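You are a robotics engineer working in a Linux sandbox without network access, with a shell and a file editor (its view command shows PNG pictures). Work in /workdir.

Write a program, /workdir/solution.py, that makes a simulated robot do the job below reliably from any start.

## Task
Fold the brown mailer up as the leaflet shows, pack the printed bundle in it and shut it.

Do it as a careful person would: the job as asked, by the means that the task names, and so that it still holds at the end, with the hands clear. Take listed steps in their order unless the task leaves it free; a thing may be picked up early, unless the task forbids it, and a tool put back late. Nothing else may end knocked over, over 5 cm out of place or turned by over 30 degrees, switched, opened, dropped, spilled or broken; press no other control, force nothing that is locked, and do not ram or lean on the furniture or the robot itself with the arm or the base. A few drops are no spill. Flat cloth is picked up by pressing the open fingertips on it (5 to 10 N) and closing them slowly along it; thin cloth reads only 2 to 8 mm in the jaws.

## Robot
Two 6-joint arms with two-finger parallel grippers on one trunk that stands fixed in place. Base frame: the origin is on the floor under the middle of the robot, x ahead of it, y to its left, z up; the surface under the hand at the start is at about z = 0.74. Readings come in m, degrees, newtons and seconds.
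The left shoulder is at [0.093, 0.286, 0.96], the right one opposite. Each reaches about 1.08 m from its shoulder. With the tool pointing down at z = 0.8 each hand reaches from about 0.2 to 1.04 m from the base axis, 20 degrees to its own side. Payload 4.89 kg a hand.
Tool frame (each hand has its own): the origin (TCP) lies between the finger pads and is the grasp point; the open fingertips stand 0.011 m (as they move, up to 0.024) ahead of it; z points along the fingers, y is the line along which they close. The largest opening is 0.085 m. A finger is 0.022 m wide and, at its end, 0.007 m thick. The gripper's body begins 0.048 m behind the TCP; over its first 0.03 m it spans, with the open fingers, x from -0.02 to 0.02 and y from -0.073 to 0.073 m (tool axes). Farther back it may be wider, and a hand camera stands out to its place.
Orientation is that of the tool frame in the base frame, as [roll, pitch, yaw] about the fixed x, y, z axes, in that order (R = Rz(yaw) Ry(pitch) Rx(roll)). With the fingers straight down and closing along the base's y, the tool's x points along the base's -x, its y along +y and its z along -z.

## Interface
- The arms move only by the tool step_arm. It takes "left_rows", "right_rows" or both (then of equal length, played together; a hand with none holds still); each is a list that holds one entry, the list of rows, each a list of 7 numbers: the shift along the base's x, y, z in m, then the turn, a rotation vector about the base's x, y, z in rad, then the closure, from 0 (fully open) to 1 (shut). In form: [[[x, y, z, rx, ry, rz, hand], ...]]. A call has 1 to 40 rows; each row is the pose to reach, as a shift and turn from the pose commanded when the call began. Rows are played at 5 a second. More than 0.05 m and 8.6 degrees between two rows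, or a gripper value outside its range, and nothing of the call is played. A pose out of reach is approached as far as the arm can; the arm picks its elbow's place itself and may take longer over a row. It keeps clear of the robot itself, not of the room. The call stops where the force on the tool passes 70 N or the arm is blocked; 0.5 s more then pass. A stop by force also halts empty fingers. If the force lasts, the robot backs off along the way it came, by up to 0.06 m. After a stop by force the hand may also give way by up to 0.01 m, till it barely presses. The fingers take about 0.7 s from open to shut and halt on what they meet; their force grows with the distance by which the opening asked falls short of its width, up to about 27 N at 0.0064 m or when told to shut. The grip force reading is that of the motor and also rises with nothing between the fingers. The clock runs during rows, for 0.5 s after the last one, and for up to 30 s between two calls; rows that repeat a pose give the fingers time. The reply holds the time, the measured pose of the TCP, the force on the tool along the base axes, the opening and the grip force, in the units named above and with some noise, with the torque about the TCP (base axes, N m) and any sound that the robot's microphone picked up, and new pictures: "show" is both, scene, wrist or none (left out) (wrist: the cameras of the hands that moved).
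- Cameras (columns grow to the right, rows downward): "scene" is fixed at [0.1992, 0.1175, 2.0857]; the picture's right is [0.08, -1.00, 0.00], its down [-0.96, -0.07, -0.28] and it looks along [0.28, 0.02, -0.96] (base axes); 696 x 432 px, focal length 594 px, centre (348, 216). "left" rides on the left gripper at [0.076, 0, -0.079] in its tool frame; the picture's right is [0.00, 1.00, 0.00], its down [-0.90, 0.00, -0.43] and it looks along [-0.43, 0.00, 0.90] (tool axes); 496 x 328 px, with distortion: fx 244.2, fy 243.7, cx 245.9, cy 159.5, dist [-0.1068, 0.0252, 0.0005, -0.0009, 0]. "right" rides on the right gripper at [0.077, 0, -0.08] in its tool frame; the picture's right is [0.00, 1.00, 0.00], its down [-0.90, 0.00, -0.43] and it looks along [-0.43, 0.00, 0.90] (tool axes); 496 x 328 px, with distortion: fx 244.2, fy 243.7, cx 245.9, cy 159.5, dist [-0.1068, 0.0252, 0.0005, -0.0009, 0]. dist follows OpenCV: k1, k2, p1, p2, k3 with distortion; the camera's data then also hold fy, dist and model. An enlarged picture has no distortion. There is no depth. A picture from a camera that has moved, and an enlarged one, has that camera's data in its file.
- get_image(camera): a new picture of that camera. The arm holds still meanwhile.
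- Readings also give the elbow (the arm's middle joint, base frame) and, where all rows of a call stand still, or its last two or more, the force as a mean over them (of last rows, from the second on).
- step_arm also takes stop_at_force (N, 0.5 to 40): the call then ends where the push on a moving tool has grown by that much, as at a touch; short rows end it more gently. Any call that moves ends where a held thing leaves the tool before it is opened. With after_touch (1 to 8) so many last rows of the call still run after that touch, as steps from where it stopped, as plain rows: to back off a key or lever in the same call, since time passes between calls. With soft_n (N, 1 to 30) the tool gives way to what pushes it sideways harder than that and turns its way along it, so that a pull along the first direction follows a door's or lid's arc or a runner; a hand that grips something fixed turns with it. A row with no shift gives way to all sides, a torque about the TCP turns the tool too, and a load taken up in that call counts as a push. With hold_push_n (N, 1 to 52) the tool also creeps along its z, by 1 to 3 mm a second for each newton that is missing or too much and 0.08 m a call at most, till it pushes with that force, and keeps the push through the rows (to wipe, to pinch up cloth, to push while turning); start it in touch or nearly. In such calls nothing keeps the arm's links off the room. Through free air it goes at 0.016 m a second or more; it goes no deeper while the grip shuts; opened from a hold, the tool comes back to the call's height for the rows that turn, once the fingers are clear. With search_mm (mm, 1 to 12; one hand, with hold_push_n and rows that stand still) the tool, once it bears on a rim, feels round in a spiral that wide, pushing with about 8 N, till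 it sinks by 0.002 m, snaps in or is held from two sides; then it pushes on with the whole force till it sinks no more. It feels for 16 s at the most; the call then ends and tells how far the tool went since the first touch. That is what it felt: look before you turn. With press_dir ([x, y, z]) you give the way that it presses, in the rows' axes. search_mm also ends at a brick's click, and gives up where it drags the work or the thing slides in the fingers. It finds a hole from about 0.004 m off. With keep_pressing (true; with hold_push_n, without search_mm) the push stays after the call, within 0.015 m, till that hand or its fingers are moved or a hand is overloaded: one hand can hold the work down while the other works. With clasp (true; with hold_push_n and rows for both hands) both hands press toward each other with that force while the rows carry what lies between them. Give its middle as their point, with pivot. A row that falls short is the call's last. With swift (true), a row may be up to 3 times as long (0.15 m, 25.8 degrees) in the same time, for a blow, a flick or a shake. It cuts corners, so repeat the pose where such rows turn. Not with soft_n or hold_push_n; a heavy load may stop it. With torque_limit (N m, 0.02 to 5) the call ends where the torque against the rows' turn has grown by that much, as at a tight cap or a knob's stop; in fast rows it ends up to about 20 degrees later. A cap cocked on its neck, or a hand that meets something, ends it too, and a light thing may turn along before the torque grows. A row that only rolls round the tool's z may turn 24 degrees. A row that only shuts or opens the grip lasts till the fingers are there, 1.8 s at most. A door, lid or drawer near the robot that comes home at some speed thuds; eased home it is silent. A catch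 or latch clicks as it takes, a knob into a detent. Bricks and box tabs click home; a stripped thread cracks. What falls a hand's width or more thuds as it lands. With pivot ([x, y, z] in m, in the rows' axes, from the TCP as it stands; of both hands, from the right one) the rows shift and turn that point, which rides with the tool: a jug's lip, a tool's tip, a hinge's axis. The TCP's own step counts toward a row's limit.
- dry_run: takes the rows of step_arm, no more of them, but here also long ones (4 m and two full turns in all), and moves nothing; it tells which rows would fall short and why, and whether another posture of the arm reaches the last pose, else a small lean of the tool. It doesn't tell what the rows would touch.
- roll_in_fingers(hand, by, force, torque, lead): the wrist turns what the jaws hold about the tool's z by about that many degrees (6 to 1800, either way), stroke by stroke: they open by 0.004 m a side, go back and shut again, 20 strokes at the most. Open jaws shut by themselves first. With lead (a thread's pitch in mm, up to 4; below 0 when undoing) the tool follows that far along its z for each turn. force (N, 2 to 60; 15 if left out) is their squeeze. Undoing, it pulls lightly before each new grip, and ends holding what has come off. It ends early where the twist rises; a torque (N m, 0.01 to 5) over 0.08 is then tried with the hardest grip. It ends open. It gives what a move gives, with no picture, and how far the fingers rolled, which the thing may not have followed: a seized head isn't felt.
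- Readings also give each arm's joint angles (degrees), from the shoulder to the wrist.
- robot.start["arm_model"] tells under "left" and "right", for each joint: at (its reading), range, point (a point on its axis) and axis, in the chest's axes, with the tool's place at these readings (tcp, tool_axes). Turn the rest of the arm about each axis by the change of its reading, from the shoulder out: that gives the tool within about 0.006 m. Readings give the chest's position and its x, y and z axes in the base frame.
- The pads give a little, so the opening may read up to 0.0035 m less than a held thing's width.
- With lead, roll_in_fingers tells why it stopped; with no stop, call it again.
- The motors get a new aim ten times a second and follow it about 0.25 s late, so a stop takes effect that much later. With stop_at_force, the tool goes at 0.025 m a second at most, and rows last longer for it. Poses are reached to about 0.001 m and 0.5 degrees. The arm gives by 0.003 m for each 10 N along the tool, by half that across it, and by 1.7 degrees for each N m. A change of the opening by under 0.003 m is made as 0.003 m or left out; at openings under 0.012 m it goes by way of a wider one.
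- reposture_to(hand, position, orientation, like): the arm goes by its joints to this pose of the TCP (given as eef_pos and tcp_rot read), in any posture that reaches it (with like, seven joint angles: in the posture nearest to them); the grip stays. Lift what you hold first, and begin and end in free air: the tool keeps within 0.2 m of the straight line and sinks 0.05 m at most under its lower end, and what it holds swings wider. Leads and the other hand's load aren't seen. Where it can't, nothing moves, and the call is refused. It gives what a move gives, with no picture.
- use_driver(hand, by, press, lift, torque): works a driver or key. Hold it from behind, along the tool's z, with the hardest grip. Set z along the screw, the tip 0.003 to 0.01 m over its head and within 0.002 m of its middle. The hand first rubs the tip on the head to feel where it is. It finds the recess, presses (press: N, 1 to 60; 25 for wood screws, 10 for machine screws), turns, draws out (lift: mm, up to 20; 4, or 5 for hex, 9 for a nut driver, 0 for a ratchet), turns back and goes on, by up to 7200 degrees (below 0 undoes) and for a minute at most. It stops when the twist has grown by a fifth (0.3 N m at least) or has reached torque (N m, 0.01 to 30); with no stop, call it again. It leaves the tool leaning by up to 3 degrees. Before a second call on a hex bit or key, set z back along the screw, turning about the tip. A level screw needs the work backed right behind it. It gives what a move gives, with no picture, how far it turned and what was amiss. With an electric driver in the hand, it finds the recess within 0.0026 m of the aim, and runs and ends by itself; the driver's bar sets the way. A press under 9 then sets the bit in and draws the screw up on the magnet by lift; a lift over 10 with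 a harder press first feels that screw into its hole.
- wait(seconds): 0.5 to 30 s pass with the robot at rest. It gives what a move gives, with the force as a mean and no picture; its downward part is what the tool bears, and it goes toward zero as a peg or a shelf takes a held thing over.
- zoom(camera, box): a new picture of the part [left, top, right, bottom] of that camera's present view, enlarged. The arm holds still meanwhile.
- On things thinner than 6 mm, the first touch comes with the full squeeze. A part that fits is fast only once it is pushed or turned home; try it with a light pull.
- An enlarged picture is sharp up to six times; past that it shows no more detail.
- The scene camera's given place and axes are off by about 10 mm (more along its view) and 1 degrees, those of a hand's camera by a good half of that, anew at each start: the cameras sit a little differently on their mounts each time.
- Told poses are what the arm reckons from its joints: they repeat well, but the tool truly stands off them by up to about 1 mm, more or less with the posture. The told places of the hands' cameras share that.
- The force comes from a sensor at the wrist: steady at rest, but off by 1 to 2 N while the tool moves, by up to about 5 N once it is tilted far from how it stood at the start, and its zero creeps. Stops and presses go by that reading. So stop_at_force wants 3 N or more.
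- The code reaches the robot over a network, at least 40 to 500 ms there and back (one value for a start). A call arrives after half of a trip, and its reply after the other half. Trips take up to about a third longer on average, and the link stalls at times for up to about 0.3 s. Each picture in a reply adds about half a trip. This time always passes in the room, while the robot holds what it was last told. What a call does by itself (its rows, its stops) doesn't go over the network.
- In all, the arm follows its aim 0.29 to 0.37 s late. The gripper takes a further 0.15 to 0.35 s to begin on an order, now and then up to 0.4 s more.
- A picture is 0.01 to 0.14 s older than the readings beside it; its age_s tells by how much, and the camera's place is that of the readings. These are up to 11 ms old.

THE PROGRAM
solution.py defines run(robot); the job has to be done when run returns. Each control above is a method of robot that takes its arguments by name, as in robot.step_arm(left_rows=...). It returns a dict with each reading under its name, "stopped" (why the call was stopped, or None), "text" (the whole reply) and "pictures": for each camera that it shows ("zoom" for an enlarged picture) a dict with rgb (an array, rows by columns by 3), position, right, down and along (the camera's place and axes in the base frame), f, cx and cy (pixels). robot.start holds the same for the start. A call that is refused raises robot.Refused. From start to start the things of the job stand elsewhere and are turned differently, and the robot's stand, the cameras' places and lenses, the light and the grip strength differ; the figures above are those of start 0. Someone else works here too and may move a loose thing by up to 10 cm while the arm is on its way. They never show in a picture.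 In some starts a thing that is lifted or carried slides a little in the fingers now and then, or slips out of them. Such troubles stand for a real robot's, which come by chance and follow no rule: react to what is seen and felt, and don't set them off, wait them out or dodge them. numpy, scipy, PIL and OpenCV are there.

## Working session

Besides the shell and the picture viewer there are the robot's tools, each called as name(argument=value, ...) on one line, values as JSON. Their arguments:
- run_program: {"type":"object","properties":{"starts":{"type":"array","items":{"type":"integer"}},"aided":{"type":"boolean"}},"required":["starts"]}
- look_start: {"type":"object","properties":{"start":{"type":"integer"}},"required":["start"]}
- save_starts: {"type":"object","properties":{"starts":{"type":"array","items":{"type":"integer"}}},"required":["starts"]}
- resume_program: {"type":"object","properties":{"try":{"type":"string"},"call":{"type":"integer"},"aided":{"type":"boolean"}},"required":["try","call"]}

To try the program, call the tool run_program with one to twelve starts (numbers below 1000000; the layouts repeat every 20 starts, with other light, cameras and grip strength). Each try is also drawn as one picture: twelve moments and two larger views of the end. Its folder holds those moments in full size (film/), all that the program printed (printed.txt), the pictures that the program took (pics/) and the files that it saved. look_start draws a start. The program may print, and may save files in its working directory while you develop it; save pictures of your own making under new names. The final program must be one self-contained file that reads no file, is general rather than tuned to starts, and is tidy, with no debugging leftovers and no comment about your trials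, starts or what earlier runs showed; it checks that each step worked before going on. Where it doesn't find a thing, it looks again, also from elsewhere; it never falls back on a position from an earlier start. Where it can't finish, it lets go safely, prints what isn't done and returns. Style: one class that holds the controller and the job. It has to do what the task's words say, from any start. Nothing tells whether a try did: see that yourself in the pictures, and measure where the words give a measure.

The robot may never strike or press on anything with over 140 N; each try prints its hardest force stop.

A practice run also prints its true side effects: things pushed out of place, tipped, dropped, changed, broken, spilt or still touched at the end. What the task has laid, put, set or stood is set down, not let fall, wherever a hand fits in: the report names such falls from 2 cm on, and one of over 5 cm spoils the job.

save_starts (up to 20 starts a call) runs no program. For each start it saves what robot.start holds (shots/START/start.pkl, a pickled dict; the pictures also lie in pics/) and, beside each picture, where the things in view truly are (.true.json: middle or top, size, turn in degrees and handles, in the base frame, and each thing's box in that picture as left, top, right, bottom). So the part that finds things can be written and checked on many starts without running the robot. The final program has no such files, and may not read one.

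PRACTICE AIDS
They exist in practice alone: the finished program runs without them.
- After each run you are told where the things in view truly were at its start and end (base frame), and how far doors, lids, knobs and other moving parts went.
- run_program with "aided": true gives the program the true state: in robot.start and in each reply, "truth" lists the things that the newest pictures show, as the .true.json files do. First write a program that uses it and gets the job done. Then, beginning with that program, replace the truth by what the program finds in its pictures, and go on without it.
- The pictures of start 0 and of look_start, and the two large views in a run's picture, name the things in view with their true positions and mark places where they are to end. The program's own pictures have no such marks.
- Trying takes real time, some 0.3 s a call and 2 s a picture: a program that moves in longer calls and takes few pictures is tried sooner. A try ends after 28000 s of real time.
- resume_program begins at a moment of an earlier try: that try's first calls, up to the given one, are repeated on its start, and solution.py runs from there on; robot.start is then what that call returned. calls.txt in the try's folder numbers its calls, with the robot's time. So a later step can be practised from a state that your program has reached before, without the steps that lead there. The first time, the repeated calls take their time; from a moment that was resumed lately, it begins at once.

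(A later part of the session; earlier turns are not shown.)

```bash
cd /workdir && cat src/4job.py
```

```text
    # ------------------------------------------------------------------ room to work

    def crowding(self, poses, points, front):
        """For each pose, by how far points of the mailer's frame reach into the leaflet, the board or over the edge."""
        cos, sin = cos_sin(poses[:, 2:])
        x = poses[:, :1] + cos * points[:, 0] - sin * points[:, 1]
        y = poses[:, 1:2] + sin * points[:, 0] + cos * points[:, 1]
        cos, sin = cos_sin(self.board[2])
        dx, dy = x - self.board[0], y - self.board[1]
        overlaps = [np.minimum(BOARD[0] / 2 - np.abs(cos * dx + sin * dy),
                               BOARD[1] / 2 - np.abs(cos * dy - sin * dx)).max(1) + 12]
        if self.limits[1]:
            overlaps.append((x - self.limits[1][0] - self.limits[1][1] * y).max(1) + 14)
        if self.limits[-1]:
            overlaps.append(2 * (self.limits[-1][0] + self.limits[-1][1] * poses[:, 1] + front - poses[:, 0]))
        return np.maximum(overlaps, 0).sum(0)

    def footprint(self):
        (origin, axes), (turns, shifts) = self.frame(), self.panel_frames()
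        points = np.einsum('nij,nj->ni', turns[self.owner], self.marks[:, 0]) + shifts[self.owner]
        return axes.inv().apply(points - origin)[::3, :2]

    def make_room(self):
        """Slides the mailer, if need be, to where it lies square and in reach, with room for the hands round it."""
        front, back, side = (125, 250, 240) if self.known['back wall'] < 70 else (100, 150, 300)
        room = vec(*((x, back) for x in range(-100, 101, 50)), *((k * side, y) for k in (-1, 1) for y in range(-80, 81, 20)))
        grid = np.stack(np.meshgrid(np.arange(300, 560, 4.0), np.arange(-100, 360, 8.0), [SQUARE]), -1).reshape(-1, 3)
        for _ in range(5):
            body, now = self.footprint(), self.pose()
            poses = np.vstack([grid, now])
            cost = (self.crowding(poses, np.vstack([body, room]), front) + 0.1 * np.abs(poses[:, 0] - 470)
                    + 0.03 * np.abs(poses[:, 1] - 200))
            goal = grid[cost[:-1].argmin()]
            if cost[-1] < cost.min() + 3 and abs(now[2] - SQUARE) < 4:
                return
            shares = np.linspace(0, 1, 7)[1:, None]
            ways = [now + (goal - now) * shares + np.sin(np.pi * shares) * (dx, dy, 0)
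                    for dx in (0, -20, -40, -60) for dy in (0, 25, -25, 50, -50)]
            self.drag(min(ways, key=lambda way: self.crowding(way, body, 20).sum()))
        raise RuntimeError('the mailer could not be slid to a place with room round it')

    def drag(self, way):
        """Slides the mailer through poses with a light press of both hands, each on its side wall or beside it."""
        def spot(end, height, pose):
            outer, skew = self.known[f'{HANDS[end > 0]} outer wall'], pose[2] - SQUARE
            if self.known['back wall'] < 10:
                point, rotation = (end * 150, 0, CARD), turn('z', -skew) * tool(skew, end * 12, 20)
            elif outer < 10:
                point, rotation = (end * 150, 0, CARD), tool(0, end * 20)
            elif outer < 75:
                point, rotation = (end * 60, -4, CARD), tool(0, end * 20, -10)
            else:
                point, rotation = (end * EAR_X, -12, RIM + CARD / 2), tool(0, end * 38)
            return self.touch(vec(*point) + (0, 0, height), rotation, pose=pose)

        def both(height, poses=None):
            return [[spot(end, height, pose) for pose in poses or [self.pose()]] for end in (1, -1)]

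        self.side, start = 1, self.pose()
        self.move(*both(85), rest=1)
        if self.look() < 10:
            self.move(*both(6), step=20)
            self.move(*both(-3), step=4, rest=1)
            self.move(*both(-3, list(way + self.pose() - start)), step=8)
            self.shift_pose(way[-1] - start)
            self.move(*both(85))
        self.move(self.home(), self.home(-1), rest=1)
        self.look(anywhere=True)

    # ------------------------------------------------------------------ folding

    def fold(self, name, push, top, wanted, limit, dwell=10, view=None):
        """Over-folds a panel with `push`, further each time, until it springs back to about the wanted angle."""
        for _ in range(4):
            if self.known[name] > wanted - 4:
                return
            push(top, dwell)
            self.move(view or self.home(), rest=1)
            self.known[name] = wanted
            self.look({name: (0, 124)})
            if self.known[name] > 45:
                top += min(1.5 * (wanted - self.known[name]), 10)
                top, dwell = min(top, limit), 30 if top > limit else dwell
        if self.known[name] < wanted - 12:
            raise RuntimeError(f'the {name} stays at {self.known[name]:.0f} degrees')

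    def lifter(self, heading, crease, flipped=False):
        """Goals for the open fingers' leading corners, by distance beyond a crease and height."""
        def goal(distance, height, lean=0, skew=0, roll=0):
            rotation = (turn('z', heading + np.degrees(skew / 67)) * turn('y', -np.degrees(roll / 67))
                        * tool(180 * flipped, 0, -lean))
            return self.tip(turn('z', heading).apply([0, -crease - distance, height]), rotation, 60,
                            (11 if flipped else -11, 0, 0))
        return goal

    def pry(self, goal, edge, push):
        """Gets under a flat panel's edge: one finger lifts it by friction, then the other takes it over lower down.

        Returns a maker of goals that follow the edge up.
        """
        self.move(goal(edge + 9, 70, 0, 6))
        self.move(goal(edge + 9, 5, 0, 6), step=15)
        self.move(goal(edge + 9, -1.5, 0, 6), step=3)
        table, give = self.tip_now(self.worker)[2] + 0.1, push / 3
        self.move([goal(edge + 9, table + 0.6, 0, 6), goal(edge + 6, table, 0, 6), goal(edge + 3 - give, table, 0, 6)], step=3)
        start, inward = goal(edge + 9, table, 0, 6)[0], goal(edge + 8, table, 0, 6)[0]
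        edge += 6 - (self.measured(self.worker)[0] - start) @ (inward - start)
        near = edge - give
        self.move(goal(near + 3, table, 0, 6))
        self.move(goal(near + 3, table + 3, 0, 6, 6), rest=1)
        self.move([goal(near + 0.8, table + 3, 0, 0, 6), goal(near + 3, table + 3, 0, -6, 6),
                   goal(near + 3, table + 1, 0, -6, 0), goal(near, table + 1.5)])
        return near - 0.7, table

    @staticmethod
    def under_edge(goal, radius, table, stations):
        """Goals at which an edge at each (angle, height on the fingers, lean) rides on the fingers."""
        return [goal(radius * cos_sin(angle)[0] - high * cos_sin(lean)[1],
                     table + radius * cos_sin(angle)[1] - high * cos_sin(lean)[0], lean) for angle, high, lean in stations]

    def front_wall(self):
        self.side = 1
        self.hold((0, 6, CARD), tool(-90, 0, 35), 40)
        self.fold('front wall', self.push_front_wall, 156, 87, 162)
        self.release()

    def push_front_wall(self, top, dwell):
        goal, rest = self.lifter(0, WALL_Y), self.known['front wall']

        def face(angle):
            cos, sin = cos_sin(angle)
            return goal(41 * cos + 1.5 * sin, 1.5 + 41 * sin - 1.5 * cos, 10)

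        self.move(goal(70, 110))
        radius, table = WALL - 4, 0
        if rest < 10:
            radius, table = self.pry(goal, WALL, 13)
        else:
            self.move(goal(WALL * cos_sin(rest)[0] + 15, max(2, WALL * cos_sin(rest)[1] - 14), 10), step=15)
        stations = [(14, 6, 8), (22, 6, 15), (32, 8, 15), (45, 10, 15), (60, 12, 15)]
        self.move(self.under_edge(goal, radius, table, [station for station in stations if station[0] > rest])
                  + [face(angle) for angle in np.linspace(max(75, rest - 5), top, 8)], step=7)
        self.wait(dwell)
        self.move([face(angle) for angle in np.linspace(top, 60, 6)] + [goal(40, 110)], step=15)

    def back_wall(self):
        spot, rotation = vec(-155, -10, CARD), tool(90, -40)
        if self.known['back wall'] < 10:
            self.break_back_crease()
            self.side = -1
            self.press(spot, rotation, 34, [self.tip((-175, -10, 90), rotation)])
            self.move([self.tip((70, 10, 125), tool(90, 15)), self.home()], rest=1)
            self.look({'back wall': (0, 60)})
        else:
            self.side = -1
            self.hold(spot, rotation, 34)
        self.fold('back wall', self.push_back_wall, 152, 87, 156, 15)
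        self.release()

    def break_back_crease(self):
        """The lid's crease would give before the back wall's, so that one is broken first, with the floor as a lever.

        The mailer would then tip over backward, so it ends held down.
        """
        def pinch(tilt, opening=0.0, radius=16, press=0):
            angle = self.known['front wall'] + 0.75 * tilt
            (cos, sin), (wall_cos, wall_sin) = cos_sin(tilt), cos_sin(angle)
            point = (70, WALL_Y - 2 * WALL_Y * cos - radius * wall_cos, 1.5 + 2 * WALL_Y * sin + radius * wall_sin - press)
            return self.tip(point, turn('x', 90 - angle) * tool(90, 15), opening)

        self.side = 1
        self.hold((-35, 70, CARD), tool(-90, -20, 35), 28)
        self.move(pinch(0, 30, 90))
        self.move(pinch(0, 30), step=20)
        self.move(pinch(0), rest=2)
        self.move([pinch(tilt) for tilt in (*np.linspace(0, 56, 7)[1:], 44, 32)], step=10)
        self.move(holder=[self.touch((-35, 70, 13), tool(-90, -20, 35)), self.tip((-70, 60, 140), tool(-90, -20, 15)),
                          self.tip((-70, 10, 140), tool(-90, -15))])
        self.move([pinch(tilt) for tilt in (21, 10, 0)] + [pinch(0, press=2)], step=10)
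        self.press((-70, 10, CARD), tool(-90, -15), 15)
        self.move([pinch(0, 30)] * 3 + [pinch(0, 30, 90), self.home()], rest=1)
        self.known['back wall'] = 22
        self.look({'back wall': (0, 60)})

    def behind_lid(self, angle, radius=WALL + LID + FLAP):
        """The worker's goal at the outside of the back wall, lid and tuck flap, which stand at an angle."""
        cos, sin = cos_sin(angle)
        drop = np.interp(angle, (14, 30, 80, 105), (12, 22, 22, 0))
        return self.touch((-50, WALL_Y + radius * cos + 1.5 * sin, 1.5 + radius * sin - 1.5 * cos - drop),
                          tool(0, 0, np.interp(angle, (90, 125), (0, 22))), (0, -sin, min(cos, 0)))

    def push_back_wall(self, top, dwell):
        rest = self.known['back wall']
        cos, sin = cos_sin(rest)
        if rest < 45:
            way = [self.tip((-50, WALL_Y + 199 * cos + 20, height), tool()) for height in (170, 199 * sin - 20)]
        else:
            way = [self.tip((-50, 170, 240), tool()), self.behind_lid(rest - 12)]
        self.move([self.tip((190, 130, 240), tool())] + way)
        stations = [(angle, 199) for angle in (22, 30, 38, 46, 55, 68, 80)] + [(95, 190), (108, 175), (120, 150), (132, 100), (141, 60)]
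        stations = [station for station in stations if station[0] > rest - 2]
        self.move([self.behind_lid(*station) for station in stations], step=14)
        self.move(self.behind_lid(top, 43), step=6)
        self.wait(dwell)
        self.move([self.behind_lid(*station) for station in ((141, 60), (132, 100), (120, 150), (108, 175), (95, 190), (80, 199), (62, 199))]
                  + [self.tip((-50, 170, 240), tool()), self.tip((190, 130, 240), tool())], step=20)

    def ears(self, side):
        self.side = side
        self.hold((-10, -4, CARD), tool(0, -22, -10), ranges={f'{self.worker} {end} ear': (-60, 124) for end in ('front', 'back')})
        for end, name in ((1, 'back ear'), (-1, 'front ear')):
            self.fold(f'{self.worker} {name}', lambda top, dwell: self.push_ear(end, name, top, dwell), 160, 90, 172)
        self.release()

    def push_ear(self, end, name, top, dwell):
        def face(angle, gap=0.0, shift=(0, 0, 0)):
            cos, sin = cos_sin(angle)
            along, normal = vec(cos, -end * sin, 0), vec(-sin, -end * cos, 0)
            rotation = tool() if end < 0 else tool(90, np.interp(angle, (-20, 60, 160), (38, 28, 5)),
                                                   -np.interp(angle, (60, 160), (20, 30)))
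            shaft = rotation.apply([0, 0, -1])
            higher = shaft / shaft[2] * (24, 24, 0)
            thickness = np.abs(rotation.inv().apply(normal)) @ (11, 7, 0)
            return self.tip(vec(EAR_X, end * WALL_Y, 22) + 30 * along - normal * (1.5 + thickness + gap)
                            - higher * np.clip(higher @ normal / 4, 0, 1) + shift, rotation)

        start = self.known[f'{self.worker} {name}'] - 20
        self.move([face(start, 6, (0, 0, 88))] if end < 0 else
                  [self.tip((215, 30, 90), tool(90, 20, -10)), face(start, 6, (45, 0, 23))])
        self.move(face(start, 6), step=20)
        self.move([face(angle) for angle in np.linspace(start + 15, top, 11)], step=10)
        self.wait(dwell)
        self.move([face(angle) for angle in np.linspace(top, 70, 6)] + [face(70, 8)]
                  + [face(70, 8, (0, 0, 80) if end < 0 else (45, 0, 60))], step=15)

    def straighten_walls(self):
        """Folding the ears drags the long walls outward; an ear on a leaning wall would hold its side wall up."""
        rotation = tool(0, 15)
        self.look({'front wall': (66, 104), 'back wall': (66, 104)})
        if self.known['front wall'] < 87:
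            way = [self.tip((90, -90, 130), rotation), self.tip((90, -85, 42), rotation)]
            self.move(way)
            self.move(self.tip((90, -60, 42), rotation), step=6, rest=4)
            self.move(way[::-1] + [self.home()])
        if self.known['back wall'] < 87:
            way = [self.tip((200, 0, 230), rotation), self.tip((170, 125, 230), rotation), self.tip((80, 125, 180), rotation)]
            self.move(way)
            self.move(self.tip((80, 52, 180), rotation), step=10, rest=4)
            self.move(way[::-1] + [self.home()], rest=1)
        self.look({'front wall': (66, 104), 'back wall': (66, 104)})

    def side_wall(self, side):
        self.side = side
        outer, top, _ = self.side_creases()
        self.hold((-10, -4, CARD), tool(0, -22, -10))
        if self.known[f'{self.holder} outer wall'] < 75:
            self.straighten_walls()
        if self.known[outer] > 5:
            self.look_at_side()
        for _ in range(3):
            if self.known[outer] + self.known[top] > 15:
                break
            self.raise_side()
            self.move(self.front_view(), rest=1)
            self.look({outer: (0, 60), top: (-4, 40)})
        self.move(holder=self.raised(self.holder, (self.push(self.holder) - 16) / STIFFNESS))
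        for _ in range(3):
            self.heard = ''
            if self.known[outer] < 75:
                self.roll_side()
            self.seat_tab()
            self.look_at_side('click' in self.heard)
            if 'click' in self.heard:
                break
        if self.known[outer] < 75:
            raise RuntimeError(f'the {self.worker} side wall does not stay up')
< truncated lines 277-336 >
...""Squeezes the side wall, so that its tab finds the slot as it springs back, and presses it home from above."""
        def astride(height, opening, x=EAR_X):
            return self.tip((x, -12, height), tool(), opening)

        if self.tip_now(self.worker)[2] > RIM:
            self.move(astride(90, 24))
            self.move(astride(17, 24), step=15)
        for height in (17, 17, 20, 23, 26):
            self.move(astride(height, 0, 121), rest=3)
            if self.opening(self.worker) < 3 * CARD + 1.5:
                break
        self.move(astride(18, 0))
        self.move(astride(18, 26), rest=3)
        self.move([astride(72, 26), astride(72, 0)], rest=2)
        self.move(astride(46, 0), step=4, rest=1)
        self.move(astride(72, 0))

    # ------------------------------------------------------------------ packing

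    def bundle_in_frame(self):
        """The bundle's x, y and turn in the mailer's frame, mirrored like the worker's goals."""
        origin, axes = self.frame()
        x, y, _ = axes.inv().apply(vec(*self.bundle[:2], 0) - origin)
        return x * self.side, y, ((self.bundle[2] - self.known['yaw'] + 90) % 180 - 90) * self.side

    def packed(self):
        x, y, _ = self.bundle_in_frame()
        return abs(x) < 20 and abs(y) < 35 and self.bundle[3] < RIM

    def look_at_bundle(self, heights, hands=HANDS, reach=130):
        """Measures the bundle, near where it was; returns whether it was seen."""
        found = self.label_pose([self.picture(hand) for hand in hands], heights, self.bundle, reach)
        if found[4] >= LABEL_SCORE:
            self.bundle = found
        return found[4] >= LABEL_SCORE

    def find_bundle(self):
        """Looks for the bundle in the mailer, then all round it."""
        self.move(self.home(), rest=1)
        self.look()
        self.bundle = (*self.pose(), CARD + BUNDLE[2])
        if not self.look_at_bundle([CARD + BUNDLE[2]], reach=60):
            self.look_round_for_bundle()

    def look_round_for_bundle(self):
        self.bundle = (*self.pose(), BUNDLE[2])
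        for x, y in ((300, 0), (420, 80), (250, -80)):
            self.move(self.hover((x, y, 300), tool()), rest=1)
            if self.look_at_bundle(BUNDLE_TOPS, reach=650):
                return
        raise RuntimeError('the bundle could not be found')

    def pack(self):
        self.side = 1
        self.side = 1 if self.bundle_in_frame()[0] > -150 else -1
        for _ in range(5):
            self.find_bundle()
            x, y, twist = self.bundle_in_frame()
            if not self.packed():
                self.fetch_bundle()
            elif abs(x) + 0.4 * abs(twist) > 3 or not -12 < y < 15:
                self.grip(self.way_out(x, y, twist)[::-1] + [self.tip((x, y, 25), tool(90 + twist, 0, -10), BUNDLE[1] + 8)])
                self.move(self.raised(self.worker, 6), step=3)
                self.lay_bundle(0, 25.5)
            else:
                return
        raise RuntimeError('the bundle does not lie in the middle of the mailer')

    def carry(self, point, rotation):
        return (*self.tip(point, rotation, BUNDLE[1])[:2], 0.0)

    def grip(self, way):
        self.move(way[0])
        self.move(way, step=12, stop_at_force=15)
        self.move((*way[-1][:2], BUNDLE[1] - 4))
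        self.move((*way[-1][:2], 0.0), rest=2)
        self.carrying = self.aim[self.worker]
        if abs(self.opening(self.worker) - BUNDLE[1]) > 8:
            raise RuntimeError('the fingers missed the bundle')

    def fetch_bundle(self):
        """Grips the bundle across its middle, brings it over the mailer, checks how it sits in the hand and lays it in."""
        for _ in range(4):
            x, y, twist = self.bundle_in_frame()
            self.move(self.tip((x, y, self.bundle[3] + 100), tool((twist + 120) % 180 - 30), 70), rest=1)
            if not self.look_at_bundle(BUNDLE_TOPS):
                return
            if np.linalg.norm(vec(*self.bundle_in_frame()[:2]) - (x, y)) < 15:
                break
        x, y, twist = self.bundle_in_frame()
        rotation, top = tool((twist + 120) % 180 - 30), self.bundle[3]
        self.grip([self.tip((x, y, top + rise), rotation, 70) for rise in (15, -BUNDLE[2] / 2)])
        self.move(self.carry((x, y, top + 2), rotation), step=10)
        self.move([self.carry((max(x, 330), y, top + 2), rotation), self.carry((330, -40, 48), tool(90))], step=20, rest=1)
        self.check_place()
        self.move([self.carry(point, tool(90)) for point in ((265, -40, 48), (255, -40, 92), (0, -30, 92))], step=20, rest=1)
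        self.check_place()
        (origin, axes), held = self.frame(), self.tip_now(self.worker)
        self.bundle = (*(origin + axes.apply(held * (self.side, 1, 1)))[:2], self.known['yaw'], held[2] + BUNDLE[2] / 2)
        if not self.look_at_bundle(held[2] + np.arange(4, 27, 2), [self.worker], 40):
            raise RuntimeError('the bundle does not sit in the hand as it should')
        x = held[0] - self.bundle_in_frame()[0]
        self.move([self.carry((x, -2, z), tool(90, 0, -10)) for z in (held[2] - 2, 50)], step=8)
        self.lay_bundle(x, 5.5 + BUNDLE[2] + held[2] - self.bundle[3])

    def check_place(self):
        """With one camera blocked by the bundle, the other only has to tell whether the mailer has been moved."""
        before = dict(self.known)
        if self.look() < 6:
            self.known = before

    def lay_bundle(self, x, height):
        """Lowers the bundle, rolled a little so that the gripper clears the lid, until the floor takes it."""
        self.move([self.carry((x, -2, z), tool(90, 0, -10)) for z in (height + 6, height)], step=4, rest=1)
        self.carrying = None
        self.move((*self.aim[self.worker][:2], BUNDLE[1] + 8), rest=3)
        self.move(self.way_out(x, -2), step=12)

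    def way_out(self, x, y, twist=0.0):
        return [self.tip((x, y - back, z), tool(90 + twist, 0, -10), BUNDLE[1] + 8) for back, z in ((8, 70), (30, 130))]

    def set_down(self):
        """Takes the bundle, if it is still in the hand, back to where it was taken."""
        (position, rotation, _), self.carrying = self.carrying, None
        if self.opening(self.worker) > BUNDLE[1] - 10:
            self.move([self.raised(self.worker, 95 - self.tip_now(self.worker)[2]),
                       (position + (0, 0, 70), rotation, 0.0), (position + (0, 0, 1), rotation, 0.0)], step=15)

    # ------------------------------------------------------------------ the lid

    def lid_wing(self, side):
        self.side = side
        self.hold((-40, -15, CARD + BUNDLE[2]), tool(0, -22, -25), 22)
        self.fold(f'{self.worker} lid wing', self.push_wing, 152, 86.5, 165, 3, self.lid_view())
        self.move(self.home())
        self.release()

    def push_wing(self, top, dwell):
        def face(angle, gap=0.0):
            cos, sin = cos_sin(angle)
            normal = vec(-sin, -cos, 0)
            return self.touch(vec(WING_X, 52, RIM + 42) + 31 * vec(cos, -sin, 0) - normal * (1.5 + gap),
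                              tool(0, 45, np.interp(angle, (0, 140), (12, -12))), normal)

        rest = self.known[f'{self.worker} lid wing']
        behind = [self.tip((200, 90, 130), tool(0, 45, 12))] if rest < 45 else []
        self.move([self.tip((230, 0, 150), tool(0, 30)), *behind, face(rest, 14)])
        self.move([face(angle) for angle in np.linspace(rest, top, 11)], step=8)
        self.wait(dwell)
        self.move([face(angle) for angle in np.linspace(top, 65, 6)] + [face(65, 30)], step=12)

    def tuck_flap(self):
        self.side = 1
        self.hold((-40, -15, CARD + BUNDLE[2]), tool(0, -22, -25), 22)
        self.fold('tuck flap', self.push_flap, 150, 82, 165, 3, self.lid_view())
        self.move(self.home())
        self.release()

    def push_flap(self, top, dwell):
        def on_flap(angle, radius, out=0.0):
            cos, sin = cos_sin(angle)
            return vec(50, 52 - radius * sin + out * cos, RIM + LID + radius * cos + out * sin)

        def pinch(angle, opening=0.0, radius=14):
            return self.tip(on_flap(angle, radius) + (12, 0, 0), tool(90, 16, -angle), opening)

        def edge(angle, above=1.5):
            return self.tip(on_flap(angle, FLAP) + (0, 0, above), tool(0, 15))

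        def face(angle):
            return self.touch(on_flap(angle, 40, 1.5), tool(0, 15, -np.interp(angle, (90, 150), (0, 25))),
                              (0, -cos_sin(angle)[0], -cos_sin(angle)[1]))

        if self.known['tuck flap'] < 15:
            self.move([self.tip((150, 0, 240), tool(60), 30), pinch(0, 30, 70)])
            self.move(pinch(0, 30), step=15)
            self.move(pinch(0), rest=2)
            self.move([pinch(angle) for angle in (*range(6, 61, 6), 50, 40, 30)])
            self.move(pinch(30, 30), rest=2)
            self.move([pinch(30, 30, 75), self.tip((150, -20, 220), tool(0, 15)), self.lid_view()], rest=1)
            self.look({'tuck flap': (0, 60)})
        rest = self.known['tuck flap']
        self.move([self.tip((150, 0, 240), tool(0, 15)), edge(rest, 40), edge(rest, 7)])
        self.move([edge(angle) for angle in np.linspace(rest, max(90, rest), 7)]
                  + [face(angle) for angle in np.linspace(105, top, 5)], step=6)
        self.wait(dwell)
        self.move([face(angle) for angle in np.linspace(top, 60, 7)] + [self.tip((50, 0, 220), tool(0, 15))], step=12)

    def on_lid(self, slope, press=6.0):
        """The holder's goal on the lid, near enough to its crease to take a force that keeps the mailer from sliding."""
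        cos, sin = cos_sin(slope)
        above = CARD / 2 - press
        return self.touch((-40, 52 - 60 * cos + above * sin, RIM + 60 * sin + above * cos), tool(0, -35), (0, -1, -1))

    def shut_lid(self):
        self.side = 1
        if self.known['lid'] < 70:
            self.lower_lid()
            self.tuck_in()
        else:
            self.move(holder=self.on_lid(10, -110), rest=1)
            self.look()
            self.move(holder=self.on_lid(20), step=15)
        for slope, press in ((14, 6), (7, 6), (0, 7), (0, 11)):
            self.move(holder=self.on_lid(slope, press), step=4, rest=1)
            if self.push(self.holder) > 25:
                break
        self.move(self.home(), [self.on_lid(10, -110), self.home(-1)], rest=1)
        self.look({'lid': (20, 92)})
        if self.known['lid'] < 78:
            raise RuntimeError('the lid has sprung open')

    def lower_lid(self):
        """A steep lid can only be led by its top corner; once it is low enough, the other hand takes it over."""
        def corner(slope, press=1.0):
            cos, sin = cos_sin(slope)
            return self.touch((-40, 52 - LID * cos, RIM + LID * sin + 1.5 - press), tool(0, -35))

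        self.move(holder=[self.tip((-170, 0, 210), tool(0, -25)), corner(90, -45)], rest=1)
        self.look()
        rest = 90 - self.known['lid']
        self.move(holder=corner(rest, -12))
        for slope in np.linspace(rest, 39, 9):
            self.move(holder=corner(slope, 3), step=5)
            if self.push(self.holder) > 24:
                raise RuntimeError('the lid is stuck')
        if self.look({'lid': (44, 58)}) > 10:
            raise RuntimeError('the mailer has been moved')
        self.side = -1
        self.move(holder=[self.tip((-100, 30, 170), tool(0, -35)), self.on_lid(38, -10)], step=20)
        self.move(holder=self.on_lid(38), step=4, rest=1)
        self.move([self.raised(self.worker, 20), self.tip((90, -90, 150), tool(0, 35, -12))], step=15)

    def tuck_in(self):
        """One hand leads the lid down; the other pushes the flap in behind the front wall."""
        def flap(slope, angle, radius=35, gap=0.0):
            (cos, sin), (flap_cos, flap_sin) = cos_sin(slope), cos_sin(slope - angle)
            point = vec(12, 52 - LID * cos - radius * flap_cos, RIM + LID * sin + radius * flap_sin)
            return self.touch(point + vec(0, flap_sin, flap_cos) * (1.5 + gap), tool(0, 35, -12), (0, 1, -0.3))

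        rest = self.known['tuck flap']
        self.move(flap(38, rest - 12, gap=15))
        self.move([flap(38, angle) for angle in np.linspace(rest, 113, 5)], step=5)
        for slope, radius in ((32, 35), (27, 31), (21, 25)):
            self.move(flap(slope, 115, radius), self.on_lid(slope), step=5)
            if self.push(self.holder) > 25:
                raise RuntimeError('the lid is stuck')
        self.move([flap(21, 100, 25, 12), self.tip((90, -110, 130), tool(0, 35, -12))], step=10)

    # ------------------------------------------------------------------ the job

    def steps(self):
        """What is to be done, how, and the creases that an interruption leaves uncertain."""
        return [
            ('find the blank and the bundle', self.survey, []),
            ('make room for the long walls', self.make_room, []),
            ('fold the front wall up', self.front_wall, ['front wall']),
            ('fold the back wall up', self.back_wall, ['back wall']),
            ('make room for the side walls', self.make_room, []),
            ('fold the right ears in', lambda: self.ears(1), ['right front ear', 'right back ear']),
            ('fold the left ears in', lambda: self.ears(-1), ['left front ear', 'left back ear']),
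            ('lock the left side wall', lambda: self.side_wall(-1), ['left outer wall']),
            ('lock the right side wall', lambda: self.side_wall(1), ['right outer wall']),
            ('pack the bundle', self.pack, []),
            ('fold the left lid wing', lambda: self.lid_wing(-1), ['left lid wing']),
            ('fold the right lid wing', lambda: self.lid_wing(1), ['right lid wing']),
            ('fold the tuck flap', self.tuck_flap, ['tuck flap']),
            ('shut the lid', self.shut_lid, ['lid', 'tuck flap'])]

    def attempt(self, step, creases):
        """Does a step; after a fault, draws back, finds the mailer again and goes on from how it then stands."""
        for tries in range(4):
            try:
                if tries:
                    self.retreat()
                    if self.board:
                        self.find_again({name: (0, 92 if name == 'lid' else 110) for name in creases})
                        self.make_room()
                step()
                return True
            except (RuntimeError, self.robot.Refused) as fault:
                print(f'Interrupted: {fault}')
        return False

    def work(self):
        steps = self.steps()
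        for number, (_, step, creases) in enumerate(steps):
            if not self.attempt(step, creases):
                with contextlib.suppress(RuntimeError, self.robot.Refused):
                    self.retreat()
                print('Not done: ' + '; '.join(what for what, _, _ in steps[number:]) + '.')
                return
        print('The mailer is folded, packed and shut.')


def run(robot):
    MailerJob(robot).work()
```

```bash
cd /workdir && sed -n 272,340p src/4job.py; cat dev/aid.py; ls runs | tail -8
```

```text
            self.look_at_side('click' in self.heard)
            if 'click' in self.heard:
                break
        if self.known[outer] < 75:
            raise RuntimeError(f'the {self.worker} side wall does not stay up')
        self.known.update({'front wall': 88.5, 'back wall': 88.5, f'{self.worker} front ear': 89.5, f'{self.worker} back ear': 89.5})
        self.move(self.home())
        self.release()

    def side_creases(self):
        return [f'{self.worker} {name}' for name in ('outer wall', 'wall top', 'inner wall')]

    def look_at_side(self, locked=False):
        """Tells whether the worker's side lies open, has sprung back as a hook or stands rolled up."""
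        creases, shapes = self.side_creases(), [(89.5, 94, 85)]
        self.move([self.raised(self.worker, 50), self.front_view()], rest=1)
        if not locked:
            pictures, fits = [self.picture(hand) for hand in HANDS], []
            for shape in shapes + [(0, curl, curl) for curl in range(0, 66, 4)]:
                self.known.update(zip(creases, shape))
                score = self.scan(pictures, creases[0], [shape[0]] if shape[0] else np.arange(0, 70, 2.0))
                fits.append((score, [self.known[name] for name in creases]))
            shapes = [max(fits)[1]]
        self.known.update(zip(creases, shapes[0]))

    def raise_side(self):
        crease = SIDE_X + WALL + STRIP / 2
        goal = self.lifter(90, crease, flipped=True)

        def arc(angle, radius, lean):
            return goal(radius * cos_sin(angle)[0] + SIDE_X - crease, 1.5 + radius * cos_sin(angle)[1], lean)

        self.move(self.tip((240, -10, 130), tool(), 60))
        radius, table = self.pry(goal, 52.4, 8)
        self.move(self.under_edge(goal, radius, table, ((14, 6, 8), (22, 6, 15), (32, 8, 22), (45, 12, 32), (52, 20, 42))), step=6)
        self.move([arc(14, 76, 44), arc(25, 72, 45), arc(45, 70, 45), arc(70, 70, 45)], step=8)
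        self.move([arc(50, 70, 45), arc(25, 72, 45), arc(15, 120, 43), arc(30, 160, 20)], step=15)

    def roll_side(self):
        """Stands the side up and rolls its inner wall over the ears, between the fingers."""
        def arc(angle, radius, lean):
            cos, sin = cos_sin(angle)
            return self.touch((SIDE_X + radius * cos, -12, 1.5 + radius * sin), tool(0, lean), (-1, 0, 0))

        def roll(angle, radius, opening=None, outer=90):
            (cos, sin), (half_cos, half_sin) = cos_sin(angle), cos_sin(angle / 2)
            x, _, z = turn('y', 90 - outer).apply([1.5 * cos - STRIP * half_sin - radius * sin, 0,
                                                   WALL + STRIP * half_cos + radius * cos + 1.5 * sin])
            x += 7 * (angle + outer < 180)
            opening = opening or 1.7 - x
            return self.tip((SIDE_X + x + opening / 2, -12, 1.5 + z), tool(), opening)

        rest, top, inner = (self.known[name] for name in self.side_creases())
        if top + inner < 70:
            self.move([arc(rest, 160, 15), arc(rest / 2, 125, 30), arc(rest - 6, 85, 35)])
            self.move([arc(40, 85, 33), arc(60, 85, 28), arc(80, 85, 20)], step=12)
            self.move([roll(20, 30, 20), roll(45, 33, 35), roll(70, 35, 50), roll(95, 35, 50), roll(115, 35, 42)], step=8)
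        else:
            self.move([self.tip((235, -12, 110), tool(), 50), roll(top + inner, 35, 50, rest - 20)])
            self.move([roll(top + inner + 10, 35, 50, outer) for outer in np.linspace(rest - 10, 90, 8)], step=8)
        self.move([roll(130, 35), roll(145, 35)], step=8)
        self.move([self.tip((116, -12, 20), tool(0, -2), 32), self.tip((120, -12, 17), tool(0, -4), 24)], step=5)

    def seat_tab(self):
        """Squeezes the side wall, so that its tab finds the slot as it springs back, and presses it home from above."""
        def astride(height, opening, x=EAR_X):
            return self.tip((x, -12, height), tool(), opening)

        if self.tip_now(self.worker)[2] > RIM:


# ======== development harness: logs pictures and the truth, may steer by the truth ========
import pickle, json, time, traceback
np.set_printoptions(precision=1, suppress=True, linewidth=170)
def short(n): return ''.join(w[0] for w in n.split()).upper()
class Spy:
    "counts calls and gathers the truth"
    def __init__(s, robot):
        s._r=robot; s.start=robot.start; s.Refused=robot.Refused; s.n=0; s.truth={}; s.fresh={}; s.take(robot.start)
    def take(s,r):
        t=r.get('truth')
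        if t:
            t=t['things'] if isinstance(t,dict) else t
            t={x['name'].replace('brown mailer ',''):x for x in t}; s.truth.update(t); s.fresh.update(t); s.last=list(t)
    def __getattr__(s,k):
        f=getattr(s._r,k)
        def g(**kw):
            r=f(**kw); s.n+=1; s.take(r)
            for l in r.get('text','').splitlines():
                if 'left the tool' not in l and not re.match(r'(t:|taken|chest|stopped: None|stops so|truth|(left|right)_|(left|right) joints allow)',l) and 'times as' not in l and 'so far' not in l: print(f' *[{s.n}]',l[:190].replace('; the commanded pose is now the measured one','').replace('heard: ',''),end='')
            return r
        return g
def true_pose(T):
    A=[];B=[]
    if 'brown mailer' in T: A.append((0,0)); B.append(T['brown mailer']['centre'][:2])
    for n,q in {'left outer wall':(-127.2,0),'right outer wall':(127.2,0),'back wall':(0,51.3),'front wall':(0,-51.3)}.items():
        if n in T: A.append(q); B.append(T[n]['pivot'][:2])
    if len(A)<3: return None if 'brown mailer' not in T else vec(*T['brown mailer']['centre'][:2],T['brown mailer']['yaw']/1000)*1000
    A=np.array(A);B=np.array(B)*1000; a=A-A.mean(0); b=B-B.mean(0)
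    yaw=np.degrees(np.arctan2((a[:,0]*b[:,1]-a[:,1]*b[:,0]).sum(),(a*b).sum()))
    return vec(*(B.mean(0)-turn('z',yaw).apply([*A.mean(0),0])[:2]),yaw)
class Dev(MailerJob):
    STEER=False; EXTRA=False; at=0; KEEP=('at','known','aim','side','bundle','board','limits')
    def __init__(s,robot):
        s.shots=[]; s.log=[]; s.hist={}
        super().__init__(Spy(robot))
        if STATE:
            st=pickle.loads(bytes.fromhex(STATE)); s.robot.n=st.pop('n'); s.robot.truth={**st.pop('truth'),**s.robot.truth}; st.pop('holding',0); s.__dict__.update(st)
    def snap(s,tag):
        s.hist[s.robot.n]=pickle.dumps({**{k:getattr(s,k) for k in s.KEEP},'n':s.robot.n,'truth':{k:v for k,v in s.robot.truth.items() if 'bundle' in k or 'leaflet' in k}}).hex()
        json.dump(s.hist,open('hist.json','w')); print(f" ={s.at-1}@{s.robot.n}",end='')
    def picture(s,camera):
        p=super().picture(camera)
        s.shots.append({**{k:v for k,v in p.items() if k not in('rgb','layers')},'png':cv2.imencode('.png',p['rgb'])[1],'reading':{k:v for k,v in s.reading.items() if k.endswith(('eef_pos','tcp_rot','width'))}})
        return p
    def record(s,tag,before,**kw):
        s.log.append(dict(tag=tag,n=s.robot.n,shots=s.shots,before=before,after=dict(s.known),truth=dict(s.robot.truth),fresh=list(s.robot.fresh),side=s.side,**kw)); s.shots=[]
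        pickle.dump(s.log[-1],open(f'look{s.robot.n:03d}.pkl','wb'))
    def survey(s):
        before=dict(s.known)
        try: return super().survey()
        finally:
            s.record('survey',before); p=true_pose(s.robot.truth)
            if p is not None: print('survey',s.pose()-p,vec(*(s.bundle or [0])),end='')
    def look(s,ranges=None,anywhere=False):
        before=dict(s.known); s.robot.fresh={}; s.shots=[]; start=s.pose(); lost=''
        try: r=super().look(ranges,anywhere)
        except RuntimeError as e:
            if not s.STEER: raise
            lost='LOST '; s.known=dict(before)
        finally:
            if s.EXTRA and ranges and np.linalg.norm(s.aim[s.worker][0]-s.home()[0])<15:
                s.move(s.hover((200,20,200),tool(75,25)),rest=1); s.picture(s.worker); s.move(s.home(),rest=1)
            s.record('look',before,ranges=ranges or {},anywhere=anywhere)
        T=s.robot.fresh; p=true_pose(T); out=''
        if p is not None:
            e=s.pose()-p; e[2]=(e[2]+180)%360-180; e[:2]=turn('z',-p[2]).apply([*e[:2],0])[:2]; bad=lost or np.abs(e*(1,1,2)).max()>3
            if bad: out+=f'{lost}pose err {e}{"!!"*bool(bad)} '
            if bad and s.STEER: s.known.update(x=p[0],y=p[1],yaw=p[2])
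        for n in NAMES[1:]:
            if n in T:
                d=s.known[n]-T[n]['now']; bad=abs(d)>5 and (n in (ranges or {}) or abs(d)>20)
                if bad and n!='lid' or abs(d)>8 and n=='lid': out+=f"{short(n)} {s.known[n]:.0f}/{T[n]['now']:.0f}!! "
                elif n in (ranges or {}) and ranges[n][1]==124: out+=f"{T[n]['now']:.0f}"
                if bad and s.STEER: s.known[n]=T[n]['now']
        if not T: out+=' '.join(f'{short(n)} {s.known[n]:.0f}' for n in ranges or {})
        mv=np.linalg.norm((s.pose()-start)*(1,1,2))
        if mv>6: out+=f' moved {mv:.0f} -> {s.pose()}'
        if out: print(f' @{s.robot.n} '*(len(out)>3)+out,end='')
        return mv
    def look_at_bundle(s,heights,*a,**k):
        before=dict(s.known); s.robot.fresh={}; s.shots=[]; b0=s.bundle
        ok=super().look_at_bundle(heights,*a,**k); s.record('bundle',before,heights=heights,b0=b0,b1=s.bundle)
        b=s.robot.fresh.get('printed bundle')
        if not ok: return ok
        if b:
            c=vec(*b['centre'])*1000; e=vec(*s.frame()[1].inv().apply([*(s.bundle[:2]-c[:2]),0])[:2],(s.bundle[2]-b['yaw']+90)%180-90,s.bundle[3]-c[2]+720); bad=np.abs(e[:3]).max()>4
            if np.abs(e[:3]).max()>2.2 or s.bundle[4]<.2 or s.bundle[3]<45: print(f' @{s.robot.n} bundle',vec(*s.bundle_in_frame()),'err',e,'%.2f'%s.bundle[4],'!!'*int(bad),end='')
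            if bad and s.STEER: s.bundle=(c[0],c[1],b['yaw'],c[2]-720,1)
        else: print(f' @{s.robot.n} bundle',vec(*s.bundle_in_frame()),s.bundle[3],'%.2f'%s.bundle[4],end='')
        return ok
    def fold(s,name,push,*a,**k):
        def p(top,dwell): print(f' {short(name)}{top:.0f}>',end=''); return push(top,dwell)
        return super().fold(name,p,*a,**k)
    V=None; H=False
    def move(s,*a,**k):
        r=super().move(*a,**k)
        if s.H:
            T=s.robot.truth; print(f"  [{s.robot.n} z{s.tip_now(s.holder)[2]:.0f} {s.push(s.holder):.0f}N",*[f"{short(n)}{T[n]['now']:.0f}" for n in ('lid','tuck flap') if n in s.robot.last],*([] if (p:=true_pose({k:T[k] for k in s.robot.last})) is None else ['d%.0f'%(p[0]-s.known['x'])]),end=']')
        elif s.V:
            T=s.robot.truth; p=true_pose({k:T[k] for k in s.robot.last}); inv=s.frame()[1].inv(); m=vec(s.side,1,1)
            f=lambda h:' '.join('%.0f'%v for v in inv.apply(s.reading[h+'_contact_force'])*m)
            print(f'  {s.robot.n}',s.tip_now(s.worker),'w%.1f'%s.opening(s.worker),f'W[{f(s.worker)}] H[{f(s.holder)}]',*[f"{short(n)} {T[n]['now']:.1f}" for n in NAMES[1:] if n in s.robot.last and short(n) in s.V.split()],'' if p is None else vec(*(inv.apply([*(p-s.pose())[:2],0])*m)[:2],p[2]-s.known['yaw']))
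        return r
    def look_at_side(s,locked=False):
        before=dict(s.known); s.robot.fresh={}; s.shots=[]; super().look_at_side(locked)
        if not locked:
            s.record('side',before); T=s.robot.fresh
            print(f' @{s.robot.n} side',*[f"{short(n)} {s.known[n]:.0f}/{T.get(n,{}).get('now',-99):.0f}" for n in s.side_creases()])
    def shut_lid(s):
        v=s.V; s.H=bool(v)
        try: super().shut_lid()
        finally: s.V=v; s.H=False
074_start50
074_start54
075_start54
076_start101
076_start102
076_start106
076_start112
077_start44
```

```bash
cd /workdir && d=$(ls -d runs/077*); ls $d $d/film; cat $d/printed.txt | head -80; cat dev/show.py
```

```text
runs/077_start44:
calls.txt
film
film.png
look195.pkl
look202.pkl
look206.pkl
look213.pkl
look217.pkl
look224.pkl
look227.pkl
look232.pkl
look236.pkl
look243.pkl
look247.pkl
look254.pkl
look257.pkl
pics
printed.txt
solution.py

runs/077_start44/film:
00_0s.png
01_29s.png
02_55s.png
03_84s.png
04_112s.png
05_148s.png
06_203s.png
07_261s.png
08_338s.png
09_429s.png
10_530s.png
11_614s.png
 <slid [-49.1  59.6  14. ]> @206 L 2/24!!  moved 53 -> [431.4 228.4 -72.3]Interrupted: the mailer has been moved
Interrupted: the mailer is not to be seen where it was
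 @232 L 10/36!!  moved 122 -> [524.6 130.2 -82.7]Interrupted: the mailer is not to be seen where it was
 @243 L 9/37!!  moved 22 -> [534.7 145.7 -77.2] @247  moved 9 -> [538.8 151.2 -74. ] @254 L 9/53!!  moved 48 -> [512.2 259.6 -77. ]Interrupted: the mailer is not to be seen where it was
FAIL 257 lock the right side wall
"show.py RUN n[:cam] ... : logged pictures with the model at the true angles"
import sys; sys.path.insert(0,'/workdir/dev')
from off import *
run=os.path.basename(glob.glob(f'/workdir/runs/{sys.argv[1]}*')[0]); Ls={L['n']:L for L in looks(run)}; ims=[]
for a in sys.argv[2:]:
    n,_,c=a.partition(':'); L=Ls[int(n)]; s=job(); s.known=dict(L['after'])
    if not os.environ.get('EST'): s.known.update(tang(L))
    for p in pics(s,L):
        if not c or p['camera'][0]==c:
            im=draw(s,p,k=float(os.environ.get('K',1.4))); cv2.putText(im,f"{n} {p['camera']}",(4,14),0,.5,(0,255,255),1); ims.append(im)
sheet(ims,int(os.environ.get('C',2)))
```

View /workdir/runs/077_start44/film.png

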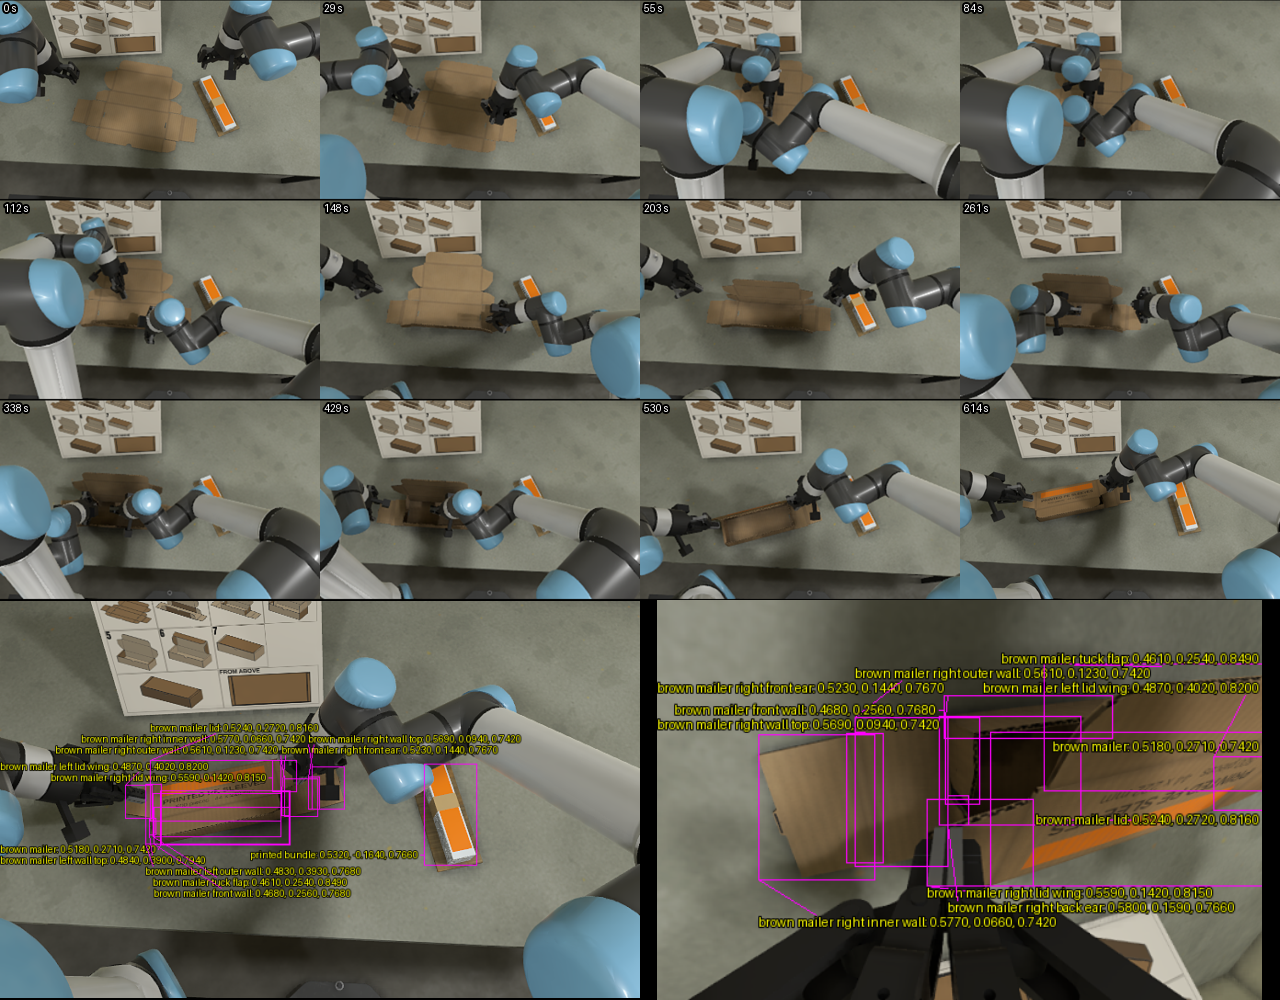

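```bash
cd /workdir && python3 dev/show.py 077 202 206 213 && sed -n 190,215p runs/077_start44/calls.txt
```

```text
190 478.0 s step_arm
191 481.1 s step_arm
192 484.9 s step_arm
193 488.0 s step_arm
194 488.4 s get_image
195 488.9 s get_image
196 491.0 s step_arm
197 492.7 s step_arm
198 497.1 s step_arm
199 498.6 s step_arm
200 502.0 s step_arm
201 502.3 s get_image
202 502.8 s get_image
203 505.4 s step_arm
204 508.3 s step_arm
205 508.6 s get_image
206 509.2 s get_image
207 511.9 s step_arm
208 514.5 s step_arm
209 516.2 s step_arm
210 520.8 s step_arm
211 522.1 s step_arm
212 522.5 s get_image
213 523.0 s get_image
214 526.0 s step_arm
215 529.6 s step_arm
```

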